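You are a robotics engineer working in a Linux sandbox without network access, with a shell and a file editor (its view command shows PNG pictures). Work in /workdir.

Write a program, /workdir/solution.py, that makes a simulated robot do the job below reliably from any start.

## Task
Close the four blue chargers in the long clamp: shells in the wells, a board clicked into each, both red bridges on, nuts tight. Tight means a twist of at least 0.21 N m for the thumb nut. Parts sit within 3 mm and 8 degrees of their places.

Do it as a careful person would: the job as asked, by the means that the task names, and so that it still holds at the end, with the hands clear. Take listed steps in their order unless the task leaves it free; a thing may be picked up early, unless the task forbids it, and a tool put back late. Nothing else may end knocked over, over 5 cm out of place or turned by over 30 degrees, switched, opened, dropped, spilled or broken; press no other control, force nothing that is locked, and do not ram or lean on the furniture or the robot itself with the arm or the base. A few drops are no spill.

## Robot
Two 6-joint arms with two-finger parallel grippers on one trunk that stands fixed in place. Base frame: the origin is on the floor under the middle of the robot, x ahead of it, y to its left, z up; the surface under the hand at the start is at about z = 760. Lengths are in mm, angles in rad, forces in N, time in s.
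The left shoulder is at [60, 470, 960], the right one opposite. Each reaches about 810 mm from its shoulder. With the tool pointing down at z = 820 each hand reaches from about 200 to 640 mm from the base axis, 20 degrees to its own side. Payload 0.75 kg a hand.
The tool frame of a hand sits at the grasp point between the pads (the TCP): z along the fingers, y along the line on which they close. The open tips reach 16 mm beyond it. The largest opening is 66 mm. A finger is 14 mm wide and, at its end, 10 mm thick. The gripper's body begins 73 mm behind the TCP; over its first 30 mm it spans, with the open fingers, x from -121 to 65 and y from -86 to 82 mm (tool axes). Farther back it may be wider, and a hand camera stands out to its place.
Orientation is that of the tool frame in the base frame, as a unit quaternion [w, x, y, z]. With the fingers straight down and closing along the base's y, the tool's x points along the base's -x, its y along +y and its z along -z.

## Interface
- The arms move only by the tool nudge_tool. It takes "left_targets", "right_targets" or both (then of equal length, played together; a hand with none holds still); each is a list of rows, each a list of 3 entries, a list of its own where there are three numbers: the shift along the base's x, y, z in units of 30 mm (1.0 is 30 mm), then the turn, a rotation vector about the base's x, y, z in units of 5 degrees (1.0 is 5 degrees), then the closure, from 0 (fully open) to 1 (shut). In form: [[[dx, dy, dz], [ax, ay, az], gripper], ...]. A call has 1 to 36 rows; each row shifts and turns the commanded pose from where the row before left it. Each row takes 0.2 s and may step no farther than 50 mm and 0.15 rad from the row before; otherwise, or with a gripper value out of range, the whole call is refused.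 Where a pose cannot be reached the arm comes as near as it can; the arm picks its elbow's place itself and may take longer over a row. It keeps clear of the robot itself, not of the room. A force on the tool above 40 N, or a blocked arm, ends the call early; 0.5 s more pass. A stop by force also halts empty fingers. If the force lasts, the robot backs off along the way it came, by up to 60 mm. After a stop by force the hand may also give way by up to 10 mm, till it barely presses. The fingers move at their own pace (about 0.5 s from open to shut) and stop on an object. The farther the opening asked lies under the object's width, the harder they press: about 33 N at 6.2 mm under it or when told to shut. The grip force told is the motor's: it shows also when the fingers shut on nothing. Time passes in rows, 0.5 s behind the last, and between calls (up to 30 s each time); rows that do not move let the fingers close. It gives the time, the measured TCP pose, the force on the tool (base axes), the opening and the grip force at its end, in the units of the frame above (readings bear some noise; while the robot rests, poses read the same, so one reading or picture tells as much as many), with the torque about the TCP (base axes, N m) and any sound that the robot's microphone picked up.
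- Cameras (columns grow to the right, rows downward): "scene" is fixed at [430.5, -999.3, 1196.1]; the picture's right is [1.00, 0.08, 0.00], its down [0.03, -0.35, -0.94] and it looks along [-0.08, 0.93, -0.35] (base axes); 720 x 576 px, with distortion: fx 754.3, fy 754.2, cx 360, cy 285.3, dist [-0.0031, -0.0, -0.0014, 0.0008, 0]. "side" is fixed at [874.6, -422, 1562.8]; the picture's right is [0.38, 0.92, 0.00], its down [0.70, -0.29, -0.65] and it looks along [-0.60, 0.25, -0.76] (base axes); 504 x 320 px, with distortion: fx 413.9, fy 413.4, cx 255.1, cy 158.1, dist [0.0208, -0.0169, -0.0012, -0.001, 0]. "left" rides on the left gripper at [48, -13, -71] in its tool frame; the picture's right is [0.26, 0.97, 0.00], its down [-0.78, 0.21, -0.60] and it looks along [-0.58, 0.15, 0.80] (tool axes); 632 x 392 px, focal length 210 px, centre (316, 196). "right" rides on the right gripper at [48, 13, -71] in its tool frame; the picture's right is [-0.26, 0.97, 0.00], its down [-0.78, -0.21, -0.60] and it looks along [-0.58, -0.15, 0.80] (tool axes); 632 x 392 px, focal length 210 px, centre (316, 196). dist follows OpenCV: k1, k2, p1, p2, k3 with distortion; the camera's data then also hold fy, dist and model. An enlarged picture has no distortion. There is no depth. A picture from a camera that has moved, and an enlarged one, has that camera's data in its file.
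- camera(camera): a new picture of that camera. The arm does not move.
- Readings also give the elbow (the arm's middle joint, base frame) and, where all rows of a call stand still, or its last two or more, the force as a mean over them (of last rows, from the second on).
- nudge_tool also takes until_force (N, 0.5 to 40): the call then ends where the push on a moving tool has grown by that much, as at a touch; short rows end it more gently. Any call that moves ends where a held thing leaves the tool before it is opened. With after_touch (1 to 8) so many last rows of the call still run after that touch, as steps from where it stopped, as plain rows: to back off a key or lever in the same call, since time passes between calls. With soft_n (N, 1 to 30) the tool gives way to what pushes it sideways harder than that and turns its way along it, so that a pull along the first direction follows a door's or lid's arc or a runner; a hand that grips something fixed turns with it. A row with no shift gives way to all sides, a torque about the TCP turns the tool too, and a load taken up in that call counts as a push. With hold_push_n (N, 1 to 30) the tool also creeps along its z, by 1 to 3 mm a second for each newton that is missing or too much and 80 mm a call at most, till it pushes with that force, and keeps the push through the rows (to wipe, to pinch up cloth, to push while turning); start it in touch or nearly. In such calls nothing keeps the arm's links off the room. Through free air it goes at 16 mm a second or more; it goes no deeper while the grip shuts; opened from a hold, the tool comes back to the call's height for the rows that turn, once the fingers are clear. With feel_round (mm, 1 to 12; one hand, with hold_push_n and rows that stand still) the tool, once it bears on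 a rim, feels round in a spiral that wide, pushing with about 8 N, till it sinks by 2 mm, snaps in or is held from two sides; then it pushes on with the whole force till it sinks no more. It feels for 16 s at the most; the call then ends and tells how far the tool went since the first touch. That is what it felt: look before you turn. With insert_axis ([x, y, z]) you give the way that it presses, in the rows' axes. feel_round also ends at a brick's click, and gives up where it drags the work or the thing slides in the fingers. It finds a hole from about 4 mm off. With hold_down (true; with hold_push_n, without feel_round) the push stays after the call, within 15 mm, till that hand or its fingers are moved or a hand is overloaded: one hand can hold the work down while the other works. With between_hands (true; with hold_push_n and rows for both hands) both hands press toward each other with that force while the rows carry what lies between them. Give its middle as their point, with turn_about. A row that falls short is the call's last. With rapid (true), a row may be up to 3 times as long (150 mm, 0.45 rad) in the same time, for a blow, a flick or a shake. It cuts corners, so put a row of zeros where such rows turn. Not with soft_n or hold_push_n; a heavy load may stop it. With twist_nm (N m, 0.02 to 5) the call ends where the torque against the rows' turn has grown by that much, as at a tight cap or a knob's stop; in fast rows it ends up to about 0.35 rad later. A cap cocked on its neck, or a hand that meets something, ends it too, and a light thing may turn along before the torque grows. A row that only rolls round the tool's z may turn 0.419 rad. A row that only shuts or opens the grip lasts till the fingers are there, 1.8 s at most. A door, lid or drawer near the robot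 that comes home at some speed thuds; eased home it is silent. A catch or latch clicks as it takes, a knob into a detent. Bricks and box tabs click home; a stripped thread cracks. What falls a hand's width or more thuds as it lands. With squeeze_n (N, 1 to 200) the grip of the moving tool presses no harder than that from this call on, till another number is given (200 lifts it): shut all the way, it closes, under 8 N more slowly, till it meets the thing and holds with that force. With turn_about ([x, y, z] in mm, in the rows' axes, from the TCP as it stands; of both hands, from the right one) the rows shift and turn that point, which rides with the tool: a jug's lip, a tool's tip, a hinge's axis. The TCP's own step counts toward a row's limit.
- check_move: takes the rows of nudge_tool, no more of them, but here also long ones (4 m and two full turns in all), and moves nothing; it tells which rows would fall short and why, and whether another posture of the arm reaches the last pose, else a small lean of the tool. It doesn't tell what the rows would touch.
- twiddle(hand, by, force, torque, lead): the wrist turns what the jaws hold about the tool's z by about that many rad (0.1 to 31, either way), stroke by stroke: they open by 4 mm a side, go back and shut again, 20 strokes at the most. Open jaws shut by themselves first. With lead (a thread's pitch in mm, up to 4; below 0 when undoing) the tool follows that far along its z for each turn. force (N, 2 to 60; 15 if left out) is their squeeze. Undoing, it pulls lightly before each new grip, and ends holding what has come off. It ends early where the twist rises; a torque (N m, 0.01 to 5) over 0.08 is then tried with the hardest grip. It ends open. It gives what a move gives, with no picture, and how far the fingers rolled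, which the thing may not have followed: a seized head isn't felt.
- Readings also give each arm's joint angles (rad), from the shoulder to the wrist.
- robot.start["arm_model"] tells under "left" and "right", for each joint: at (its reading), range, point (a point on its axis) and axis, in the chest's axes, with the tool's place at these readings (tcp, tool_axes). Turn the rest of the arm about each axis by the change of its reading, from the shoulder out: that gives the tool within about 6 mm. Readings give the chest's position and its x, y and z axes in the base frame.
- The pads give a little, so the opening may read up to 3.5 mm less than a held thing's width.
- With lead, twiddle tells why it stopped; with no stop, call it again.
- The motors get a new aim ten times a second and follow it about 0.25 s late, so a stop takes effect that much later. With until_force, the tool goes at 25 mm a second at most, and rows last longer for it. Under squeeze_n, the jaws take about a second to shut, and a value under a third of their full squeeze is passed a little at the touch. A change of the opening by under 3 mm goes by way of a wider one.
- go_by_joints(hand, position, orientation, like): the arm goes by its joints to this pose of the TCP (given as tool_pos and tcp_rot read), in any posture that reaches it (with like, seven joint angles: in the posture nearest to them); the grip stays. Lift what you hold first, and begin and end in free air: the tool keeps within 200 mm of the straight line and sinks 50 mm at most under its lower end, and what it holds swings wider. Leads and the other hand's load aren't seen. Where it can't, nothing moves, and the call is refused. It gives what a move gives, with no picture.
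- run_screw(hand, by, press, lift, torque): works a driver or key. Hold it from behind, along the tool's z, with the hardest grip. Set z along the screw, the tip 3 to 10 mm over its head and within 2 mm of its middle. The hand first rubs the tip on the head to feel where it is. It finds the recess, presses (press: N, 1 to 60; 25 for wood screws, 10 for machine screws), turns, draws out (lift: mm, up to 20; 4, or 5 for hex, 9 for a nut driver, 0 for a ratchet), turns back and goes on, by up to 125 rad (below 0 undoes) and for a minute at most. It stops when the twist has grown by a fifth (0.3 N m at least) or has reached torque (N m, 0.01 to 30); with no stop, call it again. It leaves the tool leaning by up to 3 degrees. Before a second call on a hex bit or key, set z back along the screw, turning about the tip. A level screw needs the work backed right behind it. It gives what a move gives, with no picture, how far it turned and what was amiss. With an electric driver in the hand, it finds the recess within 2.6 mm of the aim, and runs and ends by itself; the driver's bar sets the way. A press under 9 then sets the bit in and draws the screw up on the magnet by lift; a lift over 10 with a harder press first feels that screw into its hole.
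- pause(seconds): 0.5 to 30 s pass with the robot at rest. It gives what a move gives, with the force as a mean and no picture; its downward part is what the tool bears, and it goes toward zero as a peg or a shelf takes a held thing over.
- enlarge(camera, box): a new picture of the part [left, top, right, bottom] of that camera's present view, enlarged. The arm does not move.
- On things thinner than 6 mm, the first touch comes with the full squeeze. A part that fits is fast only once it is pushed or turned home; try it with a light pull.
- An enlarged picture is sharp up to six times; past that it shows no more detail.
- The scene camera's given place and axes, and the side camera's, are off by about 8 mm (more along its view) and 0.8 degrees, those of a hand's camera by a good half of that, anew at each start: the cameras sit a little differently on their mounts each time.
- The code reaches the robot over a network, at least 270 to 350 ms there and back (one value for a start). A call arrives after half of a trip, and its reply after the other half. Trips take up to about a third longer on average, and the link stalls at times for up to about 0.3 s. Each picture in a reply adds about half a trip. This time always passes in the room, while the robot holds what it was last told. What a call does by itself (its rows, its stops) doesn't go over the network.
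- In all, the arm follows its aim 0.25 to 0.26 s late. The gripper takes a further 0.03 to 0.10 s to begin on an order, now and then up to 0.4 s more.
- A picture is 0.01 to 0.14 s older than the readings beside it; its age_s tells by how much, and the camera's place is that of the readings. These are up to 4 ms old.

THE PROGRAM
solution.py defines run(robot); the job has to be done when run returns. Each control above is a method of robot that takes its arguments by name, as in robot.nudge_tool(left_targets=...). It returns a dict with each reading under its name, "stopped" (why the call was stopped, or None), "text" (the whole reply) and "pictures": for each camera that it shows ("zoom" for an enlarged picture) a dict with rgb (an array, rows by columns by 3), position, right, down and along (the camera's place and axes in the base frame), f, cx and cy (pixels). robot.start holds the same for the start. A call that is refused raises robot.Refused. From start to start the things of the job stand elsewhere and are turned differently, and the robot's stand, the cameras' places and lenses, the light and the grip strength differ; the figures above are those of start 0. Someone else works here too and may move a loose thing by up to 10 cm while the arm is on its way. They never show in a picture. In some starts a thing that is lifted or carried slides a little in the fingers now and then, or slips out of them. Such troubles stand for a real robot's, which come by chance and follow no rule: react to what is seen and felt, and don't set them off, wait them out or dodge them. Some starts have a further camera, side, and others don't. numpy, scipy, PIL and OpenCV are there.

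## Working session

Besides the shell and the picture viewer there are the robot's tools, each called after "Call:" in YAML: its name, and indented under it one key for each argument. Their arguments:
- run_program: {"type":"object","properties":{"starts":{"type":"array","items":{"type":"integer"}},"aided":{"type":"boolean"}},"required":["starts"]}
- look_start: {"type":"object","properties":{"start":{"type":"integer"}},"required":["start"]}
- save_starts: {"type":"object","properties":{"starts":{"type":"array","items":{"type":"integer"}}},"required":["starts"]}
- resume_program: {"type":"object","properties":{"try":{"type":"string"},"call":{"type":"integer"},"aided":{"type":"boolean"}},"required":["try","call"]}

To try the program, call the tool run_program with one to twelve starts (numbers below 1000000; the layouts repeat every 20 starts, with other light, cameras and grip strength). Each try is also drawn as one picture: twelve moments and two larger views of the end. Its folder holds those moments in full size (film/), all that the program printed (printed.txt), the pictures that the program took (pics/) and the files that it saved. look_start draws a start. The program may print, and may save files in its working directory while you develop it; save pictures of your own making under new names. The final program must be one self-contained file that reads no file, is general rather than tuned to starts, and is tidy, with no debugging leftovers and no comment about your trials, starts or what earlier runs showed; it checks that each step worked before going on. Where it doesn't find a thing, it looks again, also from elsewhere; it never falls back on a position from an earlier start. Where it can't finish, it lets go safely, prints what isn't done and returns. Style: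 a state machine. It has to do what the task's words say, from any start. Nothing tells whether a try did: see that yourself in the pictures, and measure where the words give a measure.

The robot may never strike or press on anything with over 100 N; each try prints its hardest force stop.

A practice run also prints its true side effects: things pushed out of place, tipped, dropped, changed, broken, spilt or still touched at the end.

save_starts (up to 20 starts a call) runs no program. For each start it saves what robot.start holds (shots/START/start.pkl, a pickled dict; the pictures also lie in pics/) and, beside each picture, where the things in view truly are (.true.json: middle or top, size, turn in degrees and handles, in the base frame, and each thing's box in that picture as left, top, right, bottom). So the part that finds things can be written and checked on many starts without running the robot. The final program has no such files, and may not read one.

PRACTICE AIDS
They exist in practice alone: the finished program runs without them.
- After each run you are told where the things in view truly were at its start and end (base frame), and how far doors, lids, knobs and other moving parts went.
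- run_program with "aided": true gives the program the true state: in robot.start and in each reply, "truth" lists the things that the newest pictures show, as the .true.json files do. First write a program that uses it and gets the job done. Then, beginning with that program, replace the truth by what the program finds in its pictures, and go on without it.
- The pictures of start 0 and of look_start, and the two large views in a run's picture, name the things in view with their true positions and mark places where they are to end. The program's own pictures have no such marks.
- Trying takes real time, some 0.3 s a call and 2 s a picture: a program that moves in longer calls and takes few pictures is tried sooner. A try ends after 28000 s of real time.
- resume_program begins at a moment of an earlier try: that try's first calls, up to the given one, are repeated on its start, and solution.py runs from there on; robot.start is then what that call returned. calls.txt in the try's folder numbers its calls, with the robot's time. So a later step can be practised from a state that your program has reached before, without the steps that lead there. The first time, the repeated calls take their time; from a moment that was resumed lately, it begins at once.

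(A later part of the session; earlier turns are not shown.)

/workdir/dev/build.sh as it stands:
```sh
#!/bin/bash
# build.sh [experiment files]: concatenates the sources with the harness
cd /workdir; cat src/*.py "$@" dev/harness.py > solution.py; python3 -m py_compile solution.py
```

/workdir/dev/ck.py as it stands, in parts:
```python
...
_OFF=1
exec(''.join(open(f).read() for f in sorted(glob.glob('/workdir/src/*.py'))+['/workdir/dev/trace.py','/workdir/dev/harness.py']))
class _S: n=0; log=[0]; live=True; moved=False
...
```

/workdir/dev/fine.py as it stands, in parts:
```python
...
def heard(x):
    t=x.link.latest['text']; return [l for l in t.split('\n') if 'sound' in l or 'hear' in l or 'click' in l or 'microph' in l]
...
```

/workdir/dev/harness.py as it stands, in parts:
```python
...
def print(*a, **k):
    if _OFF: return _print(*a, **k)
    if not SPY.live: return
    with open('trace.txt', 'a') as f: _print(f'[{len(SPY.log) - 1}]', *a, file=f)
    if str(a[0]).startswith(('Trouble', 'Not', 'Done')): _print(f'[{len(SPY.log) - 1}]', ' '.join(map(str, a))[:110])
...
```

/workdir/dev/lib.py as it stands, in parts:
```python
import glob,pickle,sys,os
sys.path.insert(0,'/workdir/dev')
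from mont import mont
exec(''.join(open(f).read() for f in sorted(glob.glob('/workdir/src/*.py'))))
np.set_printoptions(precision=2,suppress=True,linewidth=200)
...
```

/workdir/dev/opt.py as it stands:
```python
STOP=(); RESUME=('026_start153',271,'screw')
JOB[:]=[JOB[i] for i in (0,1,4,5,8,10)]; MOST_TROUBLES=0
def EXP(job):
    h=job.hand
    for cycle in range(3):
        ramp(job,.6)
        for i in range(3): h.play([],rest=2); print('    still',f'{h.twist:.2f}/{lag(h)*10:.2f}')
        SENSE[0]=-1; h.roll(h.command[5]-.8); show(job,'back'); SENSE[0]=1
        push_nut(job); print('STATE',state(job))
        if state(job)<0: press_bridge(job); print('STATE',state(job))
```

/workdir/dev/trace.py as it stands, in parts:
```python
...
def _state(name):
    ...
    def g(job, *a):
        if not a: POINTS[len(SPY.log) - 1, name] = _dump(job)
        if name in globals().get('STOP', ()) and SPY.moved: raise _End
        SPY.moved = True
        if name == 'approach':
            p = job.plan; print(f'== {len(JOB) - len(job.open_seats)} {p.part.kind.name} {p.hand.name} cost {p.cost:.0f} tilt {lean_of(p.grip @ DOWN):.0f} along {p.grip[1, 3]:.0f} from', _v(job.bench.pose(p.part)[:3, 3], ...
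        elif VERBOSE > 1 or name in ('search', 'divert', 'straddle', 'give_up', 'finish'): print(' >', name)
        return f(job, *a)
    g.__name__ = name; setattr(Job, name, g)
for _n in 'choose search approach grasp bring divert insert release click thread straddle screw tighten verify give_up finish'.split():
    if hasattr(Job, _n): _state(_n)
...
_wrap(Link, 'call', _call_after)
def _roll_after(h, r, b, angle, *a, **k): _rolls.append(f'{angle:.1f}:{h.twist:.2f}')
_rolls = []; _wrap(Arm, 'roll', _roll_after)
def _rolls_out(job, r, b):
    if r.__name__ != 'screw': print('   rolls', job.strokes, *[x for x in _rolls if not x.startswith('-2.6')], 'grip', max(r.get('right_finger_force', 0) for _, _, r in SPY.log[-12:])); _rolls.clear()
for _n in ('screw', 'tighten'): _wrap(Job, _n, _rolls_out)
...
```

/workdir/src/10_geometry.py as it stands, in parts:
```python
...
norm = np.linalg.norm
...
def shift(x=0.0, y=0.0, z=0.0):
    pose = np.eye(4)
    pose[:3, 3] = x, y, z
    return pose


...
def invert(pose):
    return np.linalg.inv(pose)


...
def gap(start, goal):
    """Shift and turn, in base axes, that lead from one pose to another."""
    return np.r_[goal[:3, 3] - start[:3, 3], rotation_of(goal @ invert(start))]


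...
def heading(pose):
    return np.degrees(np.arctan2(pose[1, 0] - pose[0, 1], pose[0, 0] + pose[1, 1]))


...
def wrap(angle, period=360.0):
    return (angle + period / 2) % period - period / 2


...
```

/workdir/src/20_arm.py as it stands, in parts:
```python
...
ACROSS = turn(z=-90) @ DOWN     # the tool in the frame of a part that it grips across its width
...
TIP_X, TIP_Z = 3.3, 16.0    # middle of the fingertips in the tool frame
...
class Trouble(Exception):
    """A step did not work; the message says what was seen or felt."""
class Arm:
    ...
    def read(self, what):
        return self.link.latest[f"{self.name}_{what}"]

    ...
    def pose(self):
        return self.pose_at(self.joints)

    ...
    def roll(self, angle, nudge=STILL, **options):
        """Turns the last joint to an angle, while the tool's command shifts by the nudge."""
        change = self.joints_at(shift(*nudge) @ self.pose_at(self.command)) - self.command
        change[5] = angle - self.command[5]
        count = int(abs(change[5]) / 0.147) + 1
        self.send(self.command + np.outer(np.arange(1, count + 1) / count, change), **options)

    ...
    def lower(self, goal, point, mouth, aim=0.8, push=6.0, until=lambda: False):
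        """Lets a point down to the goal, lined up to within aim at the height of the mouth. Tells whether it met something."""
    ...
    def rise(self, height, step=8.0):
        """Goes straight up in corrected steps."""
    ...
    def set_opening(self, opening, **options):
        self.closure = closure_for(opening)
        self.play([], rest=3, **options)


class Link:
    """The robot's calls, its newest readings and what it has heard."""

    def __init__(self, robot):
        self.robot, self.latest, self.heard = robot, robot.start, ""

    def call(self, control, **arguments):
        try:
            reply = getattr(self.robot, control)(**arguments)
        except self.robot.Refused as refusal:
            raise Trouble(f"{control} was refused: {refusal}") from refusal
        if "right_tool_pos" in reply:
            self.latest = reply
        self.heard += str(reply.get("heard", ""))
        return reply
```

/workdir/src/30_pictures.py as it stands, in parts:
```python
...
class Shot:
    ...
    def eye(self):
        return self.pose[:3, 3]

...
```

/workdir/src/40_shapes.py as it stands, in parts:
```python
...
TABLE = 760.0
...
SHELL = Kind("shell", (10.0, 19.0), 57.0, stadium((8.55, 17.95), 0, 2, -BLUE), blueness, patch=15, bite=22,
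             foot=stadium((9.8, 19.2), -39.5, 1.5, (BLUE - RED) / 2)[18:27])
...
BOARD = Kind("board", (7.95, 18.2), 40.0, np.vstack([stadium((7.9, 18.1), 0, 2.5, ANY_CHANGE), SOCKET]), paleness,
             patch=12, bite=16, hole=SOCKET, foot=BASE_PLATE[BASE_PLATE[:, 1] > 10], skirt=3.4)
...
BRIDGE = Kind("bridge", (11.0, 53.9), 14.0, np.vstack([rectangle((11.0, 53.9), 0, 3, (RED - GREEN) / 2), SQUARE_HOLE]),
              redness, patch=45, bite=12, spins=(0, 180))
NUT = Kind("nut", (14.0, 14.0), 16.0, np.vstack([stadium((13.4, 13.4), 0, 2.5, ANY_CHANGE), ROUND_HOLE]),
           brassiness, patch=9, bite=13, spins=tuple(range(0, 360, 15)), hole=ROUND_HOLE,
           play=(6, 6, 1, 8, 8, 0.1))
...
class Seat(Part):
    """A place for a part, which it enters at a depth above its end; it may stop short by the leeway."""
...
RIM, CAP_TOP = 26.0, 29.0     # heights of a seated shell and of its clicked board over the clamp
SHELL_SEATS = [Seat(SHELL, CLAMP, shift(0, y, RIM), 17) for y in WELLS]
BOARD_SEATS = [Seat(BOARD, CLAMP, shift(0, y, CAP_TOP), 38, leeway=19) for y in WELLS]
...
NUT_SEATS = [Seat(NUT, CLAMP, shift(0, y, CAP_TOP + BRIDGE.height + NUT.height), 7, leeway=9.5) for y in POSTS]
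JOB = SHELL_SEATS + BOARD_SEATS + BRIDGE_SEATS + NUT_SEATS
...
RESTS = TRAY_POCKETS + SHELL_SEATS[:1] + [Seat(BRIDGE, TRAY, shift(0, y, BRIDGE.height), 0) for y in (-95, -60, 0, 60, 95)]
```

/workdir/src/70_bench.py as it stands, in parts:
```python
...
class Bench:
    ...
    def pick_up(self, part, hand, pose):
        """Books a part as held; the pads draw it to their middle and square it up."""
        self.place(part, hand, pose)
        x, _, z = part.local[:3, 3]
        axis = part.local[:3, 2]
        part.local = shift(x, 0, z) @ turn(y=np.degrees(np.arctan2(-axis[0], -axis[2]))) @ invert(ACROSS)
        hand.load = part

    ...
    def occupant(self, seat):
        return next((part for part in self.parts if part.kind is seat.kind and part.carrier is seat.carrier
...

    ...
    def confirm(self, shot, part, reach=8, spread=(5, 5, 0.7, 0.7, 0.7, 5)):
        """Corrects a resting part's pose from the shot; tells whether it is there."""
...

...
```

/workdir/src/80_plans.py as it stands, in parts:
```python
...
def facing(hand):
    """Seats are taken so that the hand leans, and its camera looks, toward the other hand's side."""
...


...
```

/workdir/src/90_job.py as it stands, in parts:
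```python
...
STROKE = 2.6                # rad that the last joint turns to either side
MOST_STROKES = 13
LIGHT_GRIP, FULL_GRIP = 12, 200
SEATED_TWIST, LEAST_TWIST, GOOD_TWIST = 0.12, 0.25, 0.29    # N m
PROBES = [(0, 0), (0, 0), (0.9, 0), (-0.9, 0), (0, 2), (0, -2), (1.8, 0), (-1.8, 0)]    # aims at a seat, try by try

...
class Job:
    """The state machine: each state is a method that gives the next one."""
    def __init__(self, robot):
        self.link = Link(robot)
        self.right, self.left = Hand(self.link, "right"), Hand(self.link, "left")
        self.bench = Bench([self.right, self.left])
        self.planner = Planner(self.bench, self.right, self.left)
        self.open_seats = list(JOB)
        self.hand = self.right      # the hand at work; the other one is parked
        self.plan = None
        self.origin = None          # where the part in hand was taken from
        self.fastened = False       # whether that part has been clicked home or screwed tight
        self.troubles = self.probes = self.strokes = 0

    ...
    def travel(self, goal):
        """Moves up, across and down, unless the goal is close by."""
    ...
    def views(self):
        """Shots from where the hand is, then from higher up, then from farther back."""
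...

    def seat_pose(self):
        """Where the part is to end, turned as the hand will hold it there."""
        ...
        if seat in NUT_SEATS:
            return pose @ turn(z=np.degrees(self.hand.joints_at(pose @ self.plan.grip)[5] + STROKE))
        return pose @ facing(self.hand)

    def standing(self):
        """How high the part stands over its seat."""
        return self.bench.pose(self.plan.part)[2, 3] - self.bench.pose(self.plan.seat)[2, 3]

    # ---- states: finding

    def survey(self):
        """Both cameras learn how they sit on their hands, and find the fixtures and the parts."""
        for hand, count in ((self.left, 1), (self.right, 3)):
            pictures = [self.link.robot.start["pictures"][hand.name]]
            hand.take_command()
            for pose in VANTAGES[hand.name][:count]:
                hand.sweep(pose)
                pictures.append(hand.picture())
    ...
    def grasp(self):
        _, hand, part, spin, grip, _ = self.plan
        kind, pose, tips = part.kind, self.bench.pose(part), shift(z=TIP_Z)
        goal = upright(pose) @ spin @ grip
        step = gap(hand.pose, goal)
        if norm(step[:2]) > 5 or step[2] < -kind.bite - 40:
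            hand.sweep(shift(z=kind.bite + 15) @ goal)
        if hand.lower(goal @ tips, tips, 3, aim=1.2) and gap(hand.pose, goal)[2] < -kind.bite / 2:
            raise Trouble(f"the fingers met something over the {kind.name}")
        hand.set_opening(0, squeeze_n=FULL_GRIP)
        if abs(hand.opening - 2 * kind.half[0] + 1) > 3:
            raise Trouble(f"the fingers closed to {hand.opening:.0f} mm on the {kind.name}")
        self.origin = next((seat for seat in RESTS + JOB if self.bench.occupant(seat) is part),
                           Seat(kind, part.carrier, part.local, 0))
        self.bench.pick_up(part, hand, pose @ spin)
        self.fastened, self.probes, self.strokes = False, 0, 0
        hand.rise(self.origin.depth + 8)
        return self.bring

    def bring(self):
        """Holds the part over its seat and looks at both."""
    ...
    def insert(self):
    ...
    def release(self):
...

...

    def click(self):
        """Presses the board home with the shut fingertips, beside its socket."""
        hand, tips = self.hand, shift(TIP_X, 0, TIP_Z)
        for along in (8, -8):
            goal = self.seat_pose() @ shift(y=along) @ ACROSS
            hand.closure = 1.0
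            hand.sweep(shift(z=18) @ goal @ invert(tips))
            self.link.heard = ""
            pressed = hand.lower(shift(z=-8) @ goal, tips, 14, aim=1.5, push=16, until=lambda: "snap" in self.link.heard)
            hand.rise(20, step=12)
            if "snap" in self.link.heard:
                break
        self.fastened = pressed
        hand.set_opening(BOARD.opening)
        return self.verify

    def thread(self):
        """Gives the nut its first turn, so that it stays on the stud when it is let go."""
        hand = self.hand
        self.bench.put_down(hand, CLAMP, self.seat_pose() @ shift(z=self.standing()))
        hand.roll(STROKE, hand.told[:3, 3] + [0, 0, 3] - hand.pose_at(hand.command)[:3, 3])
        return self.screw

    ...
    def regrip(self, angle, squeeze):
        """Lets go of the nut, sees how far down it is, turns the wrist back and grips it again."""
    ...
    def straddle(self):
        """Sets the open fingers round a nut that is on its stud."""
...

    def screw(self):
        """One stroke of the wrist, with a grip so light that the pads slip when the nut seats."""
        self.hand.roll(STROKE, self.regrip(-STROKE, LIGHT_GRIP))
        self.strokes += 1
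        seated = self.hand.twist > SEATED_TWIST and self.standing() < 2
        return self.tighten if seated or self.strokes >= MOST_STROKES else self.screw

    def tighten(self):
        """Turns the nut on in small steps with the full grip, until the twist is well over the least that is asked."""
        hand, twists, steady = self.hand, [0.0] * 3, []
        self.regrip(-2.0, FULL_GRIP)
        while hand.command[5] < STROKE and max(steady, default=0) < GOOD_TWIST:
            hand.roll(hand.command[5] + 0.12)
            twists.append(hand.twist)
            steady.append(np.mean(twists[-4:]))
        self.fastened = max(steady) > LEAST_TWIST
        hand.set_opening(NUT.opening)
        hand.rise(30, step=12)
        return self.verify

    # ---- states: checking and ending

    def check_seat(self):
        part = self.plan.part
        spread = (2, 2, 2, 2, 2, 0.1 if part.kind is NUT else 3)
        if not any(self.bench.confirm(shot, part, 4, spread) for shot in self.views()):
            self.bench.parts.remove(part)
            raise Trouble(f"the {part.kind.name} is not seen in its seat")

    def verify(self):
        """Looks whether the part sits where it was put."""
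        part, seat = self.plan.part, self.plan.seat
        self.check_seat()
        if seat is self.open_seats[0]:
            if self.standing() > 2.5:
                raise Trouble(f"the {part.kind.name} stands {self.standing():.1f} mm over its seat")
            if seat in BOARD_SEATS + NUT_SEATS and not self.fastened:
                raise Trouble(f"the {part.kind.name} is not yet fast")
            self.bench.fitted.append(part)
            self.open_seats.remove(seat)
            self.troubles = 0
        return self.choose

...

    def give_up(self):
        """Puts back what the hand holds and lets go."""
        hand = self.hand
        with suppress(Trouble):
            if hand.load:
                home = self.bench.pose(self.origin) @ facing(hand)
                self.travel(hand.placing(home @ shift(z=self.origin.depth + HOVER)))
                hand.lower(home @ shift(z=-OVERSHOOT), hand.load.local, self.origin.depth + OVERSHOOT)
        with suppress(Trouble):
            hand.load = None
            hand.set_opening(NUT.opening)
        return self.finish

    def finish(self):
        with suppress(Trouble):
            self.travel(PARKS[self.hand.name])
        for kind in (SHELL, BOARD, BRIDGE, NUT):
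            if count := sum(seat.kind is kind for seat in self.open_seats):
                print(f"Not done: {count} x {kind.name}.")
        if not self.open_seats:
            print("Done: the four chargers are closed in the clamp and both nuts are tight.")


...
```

```bash
cd /workdir; cat dev/sub.py; cp -r src old/src_030; cat > tmp/ed.py <<'E'
import sys; sys.path.insert(0,'/workdir/dev')
def sub(f,a,b):
    p='/workdir/src/'+f; s=open(p).read(); assert s.count(a)==1,(f,a,s.count(a)); open(p,'w').write(s.replace(a,b))
def between(f,a,b,new):
    p='/workdir/src/'+f; s=open(p).read(); assert s.count(a)==1,(a,s.count(a)); i=s.index(a); j=s.index(b,i); open(p,'w').write(s[:i]+new+s[j:])
sub('20_arm.py','''    """The robot's calls, its newest readings and what it has heard."""''','''    """The robot's calls, its newest readings and how many boards it has heard click home and stay there."""''')
sub('20_arm.py','self.robot, self.latest, self.heard = robot, robot.start, ""','self.robot, self.latest, self.clicks = robot, robot.start, 0')
sub('20_arm.py','''        self.heard += str(reply.get("heard", ""))
''','''        heard = str(reply.get("heard"))
        self.clicks += heard.count("snap") - heard.count("pop")
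''')
sub('40_shapes.py','shift(0, y, RIM), 17) for','shift(0, y, RIM), 17, leeway=5) for')
J='90_job.py'
sub(J,'''MOST_STROKES = 13
LIGHT_GRIP, FULL_GRIP = 12, 200
SEATED_TWIST, LEAST_TWIST, GOOD_TWIST = 0.12, 0.25, 0.29    # N m
''','''MOST_STROKES = 14
LIGHT_GRIP, FULL_GRIP = 12, 200
SEATED_TWIST, LEAST_TWIST, GOOD_TWIST = 0.1, 0.235, 0.25    # N m; much more would pop the boards out of their clicks
''')
sub(J,'''        self.fastened = False       # whether that part has been clicked home or screwed tight
''','''        self.twist = 0.0            # how tight the nut at work has been turned
''')
sub(J,'''    # ---- states: finding
''','''    def unclicked(self):
        """How many of the boards in the clamp have not been heard to click, or have popped out again."""
        return sum(bool(self.bench.occupant(seat)) for seat in BOARD_SEATS) - self.link.clicks

    # ---- states: finding
''')
sub(J,'''        self.origin = next((seat for seat in RESTS + JOB if self.bench.occupant(seat) is part),
                           Seat(kind, part.carrier, part.local, 0))
        self.bench.pick_up(part, hand, pose @ spin)
        self.fastened, self.probes, self.strokes = False, 0, 0
''','''        if gap(hand.pose, goal)[2] > 3:
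            raise Trouble(f"the fingers sank too far down the {kind.name}")
        self.origin = next((seat for seat in RESTS + JOB if self.bench.occupant(seat) is part),
                           Seat(kind, part.carrier, part.local @ spin @ facing(hand), 0))
        self.bench.pick_up(part, hand, pose @ spin)
        self.twist = self.probes = self.strokes = 0
''')
between(J,'    def click(self):','    def thread(self):','''    def press(self, top):
        """Pushes down on a top face with the shut fingertips, until a click is heard."""
        hand, tips, clicks = self.hand, shift(TIP_X, 0, TIP_Z), self.link.clicks
        hand.closure = 1.0
        self.travel(shift(z=18) @ top @ ACROSS @ invert(tips))
        hand.lower(shift(z=-8) @ top @ ACROSS, tips, 14, aim=1.5, push=16, until=lambda: self.link.clicks > clicks)
        hand.rise(20, step=12)

    def click(self):
        """Presses the board home, beside its socket."""
        for along in (8, -8):
            if self.unclicked() > 0:
                self.press(self.seat_pose() @ shift(y=along))
        self.hand.set_opening(BOARD.opening)
        return self.verify

''')
between(J,'    def screw(self):','    # ---- states: checking','''    def screw(self):
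        """One stroke of the wrist with a light grip; near the seat it goes in steps and stops where the nut begins to bear."""
        hand, nudge, twists = self.hand, self.regrip(-STROKE, LIGHT_GRIP), [0.0]
        self.strokes += 1
        angles = np.linspace(-STROKE, STROKE, 18 if self.standing() < 1.8 else 2)[1:]
        for angle in angles:
            hand.roll(angle, nudge / len(angles))
            twists.append(hand.twist)
            if self.standing() < 1.8 and np.mean(twists[-2:]) > SEATED_TWIST:
                return self.tighten
        return self.screw if self.strokes < MOST_STROKES else self.tighten

    def tighten(self):
        """Turns the nut on in small steps with the full grip, until the mean twist is safely over the least that is asked."""
        hand, twists = self.hand, [0.0] * 8
        enough = GOOD_TWIST if self.troubles < 3 else LEAST_TWIST
        self.regrip(-1.0, FULL_GRIP)
        while hand.command[5] < STROKE and np.mean(twists[-8:]) < enough and self.unclicked() <= 0:
            hand.roll(hand.command[5] + (0.04 if max(twists[-3:]) > 1.5 * SEATED_TWIST else 0.1))
            twists.append(hand.twist)
        self.twist = np.mean(twists[-8:])
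        if self.unclicked() > 0:
            hand.roll(hand.command[5] - 1.6)
            self.twist = 0.0
        hand.set_opening(NUT.opening)
        hand.rise(30, step=12)
        return self.reclick if self.unclicked() > 0 else self.verify

    def reclick(self):
        """Presses the boards home again, through the bridge under the slackened nut."""
        for seat in BOARD_SEATS:
            if self.unclicked() > 0 and abs(seat.local[1, 3] - self.plan.seat.local[1, 3]) < BRIDGE.half[1]:
                self.press(self.bench.pose(seat) @ shift(z=BRIDGE.height))
        raise Trouble("a board popped under the load, so the nut was slackened")

''')
sub(J,'''            if seat in BOARD_SEATS + NUT_SEATS and not self.fastened:
                raise Trouble(f"the {part.kind.name} is not yet fast")
''','''            if part.kind in (SHELL, BRIDGE) and abs(wrap(heading(part.local), 180)) > 5:
                raise Trouble(f"the {part.kind.name} sits turned")
            if self.unclicked() > 0:
                raise Trouble("a board is not clicked home")
            if part.kind is NUT and self.twist < LEAST_TWIST:
                raise Trouble("the nut is not yet tight")
''')
between(J,'    def give_up(self):','    def finish(self):','''    def give_up(self):
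        """Puts back what the hand holds and lets go."""
        hand = self.hand
        if hand.load:
            self.plan, self.probes = self.plan._replace(seat=self.origin), 0
        for _ in range(4):
            with suppress(Trouble):
                if hand.load and self.plan.seat:
                    self.bring()
                    self.insert()
                    self.release()
        with suppress(Trouble):
            if hand.load:
                hand.lower(shift(z=TABLE - hand.pose[2, 3]) @ hand.pose, np.eye(4), 0)
        with suppress(Trouble):
            hand.load = None
            hand.set_opening(NUT.opening)
        return self.finish

''')
E
python3 tmp/ed.py; sed -i "s/'choose search approach grasp bring divert insert release click thread straddle screw tighten verify give_up finish'/'choose search approach grasp bring divert insert release click thread straddle screw tighten reclick verify give_up finish'/; s/('search', 'divert', 'straddle', 'give_up', 'finish')/('search', 'divert', 'straddle', 'reclick', 'give_up', 'finish')/" dev/trace.py
python3 - <<'E'
p='/workdir/dev/trace.py'; s=open(p).read()
s=s.replace("_rolls.append(f'{angle:.1f}:{h.twist:.2f}')","_rolls.append(f'{h.twist*100:.0f}' if abs(angle+STROKE)>.01 else '|')")
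s=s.replace("print('   rolls', job.strokes, *[x for x in _rolls if not x.startswith('-2.6')],","print('   rolls', job.strokes, *_rolls[-45:], f'twist {job.twist:.3f}',")
open(p,'w').write(s)
E
echo "STOP=()" > dev/opt.py; dev/build.sh dev/opt.py dev/trace.py; grep -n "fastened\|link.heard" src/*.py
```

```text
def sub(p,*pairs):
    s=open(p).read()
    for a,b in pairs:
        assert a in s,(p,a)
        s=s.replace(a,b)
    open(p,'w').write(s)
def between(p,a,b,new):
    s=open(p).read(); i=s.index(a); j=s.index(b,i); open(p,'w').write(s[:i]+new+s[j:])
```

```bash
cd /workdir; cat > dev/ed.py <<'E'
def sub(f,a,b):
    p='/workdir/src/'+f; s=open(p).read(); assert s.count(a)==1,(f,a,s.count(a)); open(p,'w').write(s.replace(a,b))
def between(f,a,b,new):
    p='/workdir/src/'+f; s=open(p).read(); assert s.count(a)==1,(a,s.count(a)); i=s.index(a); j=s.index(b,i); open(p,'w').write(s[:i]+new+s[j:])
G,A,P,S,H,V,B,L,J='10_geometry.py 20_arm.py 30_pictures.py 40_shapes.py 50_hand.py 60_survey.py 70_bench.py 80_plans.py 90_job.py'.split()
E
cd dev; python3 - <<'E'
from ed import *
sub(J,"@ hand.pose, np.eye(4), 0)","@ hand.pose, np.eye(4), 100)")
between(J,'    def check_seat(self):','        if seat is self.open_seats[0]:','''    def check_seat(self, felt=False):
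        """Measures the part in its seat; one that is neither seen nor felt there is given up for lost."""
        part = self.plan.part
        spread = (2, 2, 2, 2, 2, 0.1 if part.kind is NUT else 3)
        if not any(self.bench.confirm(shot, part, 4, spread) for shot in self.views()) and not felt:
            self.bench.parts.remove(part)
            raise Trouble(f"the {part.kind.name} is not seen in its seat")

    def verify(self):
        """Looks whether the part sits where it was put."""
        part, seat = self.plan.part, self.plan.seat
        self.check_seat(felt=self.twist > 0 or seat in BOARD_SEATS and self.unclicked() <= 0)
''')
E
cd ..; cat > dev/x6.py <<'E'
# after the job: at what twist does each nut go on turning, and when do the boards pop?
_nuts=[]; _vf=Job.verify
def verify(job):
    r=_vf(job)
    if job.plan.seat in NUT_SEATS: _nuts.append(job.plan)
    return r
Job.verify=verify; _fin=Job.finish
def finish(job):
    r=_fin(job); h=job.right
    if job.open_seats: return r
    print('   clicks',job.link.clicks,'t',job.link.latest['t'])
    with suppress(Trouble):
        for plan in _nuts[:1]:
            job.plan=plan; job.straddle(); job.regrip(-1.0,200); C=job.bench.pose(plan.seat)[:2,3]; c=job.link.clicks; out=[]; y0=None
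            for k in range(22):
                h.roll(h.command[5]+(.02 if k<6 else .06))
                y=[t['yaw'] for t in job.link.latest.get('truth',[]) if 'nut' in t['name'] and norm(t['centre'][:2]-C)<8]; y=y[0] if y else 0; y0=y if y0 is None else y0
                out.append(f'{h.twist*100:.0f}@{wrap(y0-y):.0f}'+'POP'*(job.link.clicks<c))
                if job.link.clicks<c: break
            print('   AFTER',*out); h.set_opening(NUT.opening); h.rise(30,step=12)
    return r
Job.finish=finish
E
dev/build.sh dev/opt.py dev/trace.py dev/x6.py; cat dev/off.py
```

```text
"""replays a run's log through the current sources as far as the calls agree (a smoke test)"""
import sys,glob
_OFF=1; REPLAY=(sys.argv[1],int(sys.argv[2]))
exec(''.join(open(f).read() for f in sorted(glob.glob('/workdir/src/*.py'))+sys.argv[3:]+['/workdir/dev/trace.py','/workdir/dev/harness.py']))
class R: Refused=ZeroDivisionError; start=None
run(R())
```

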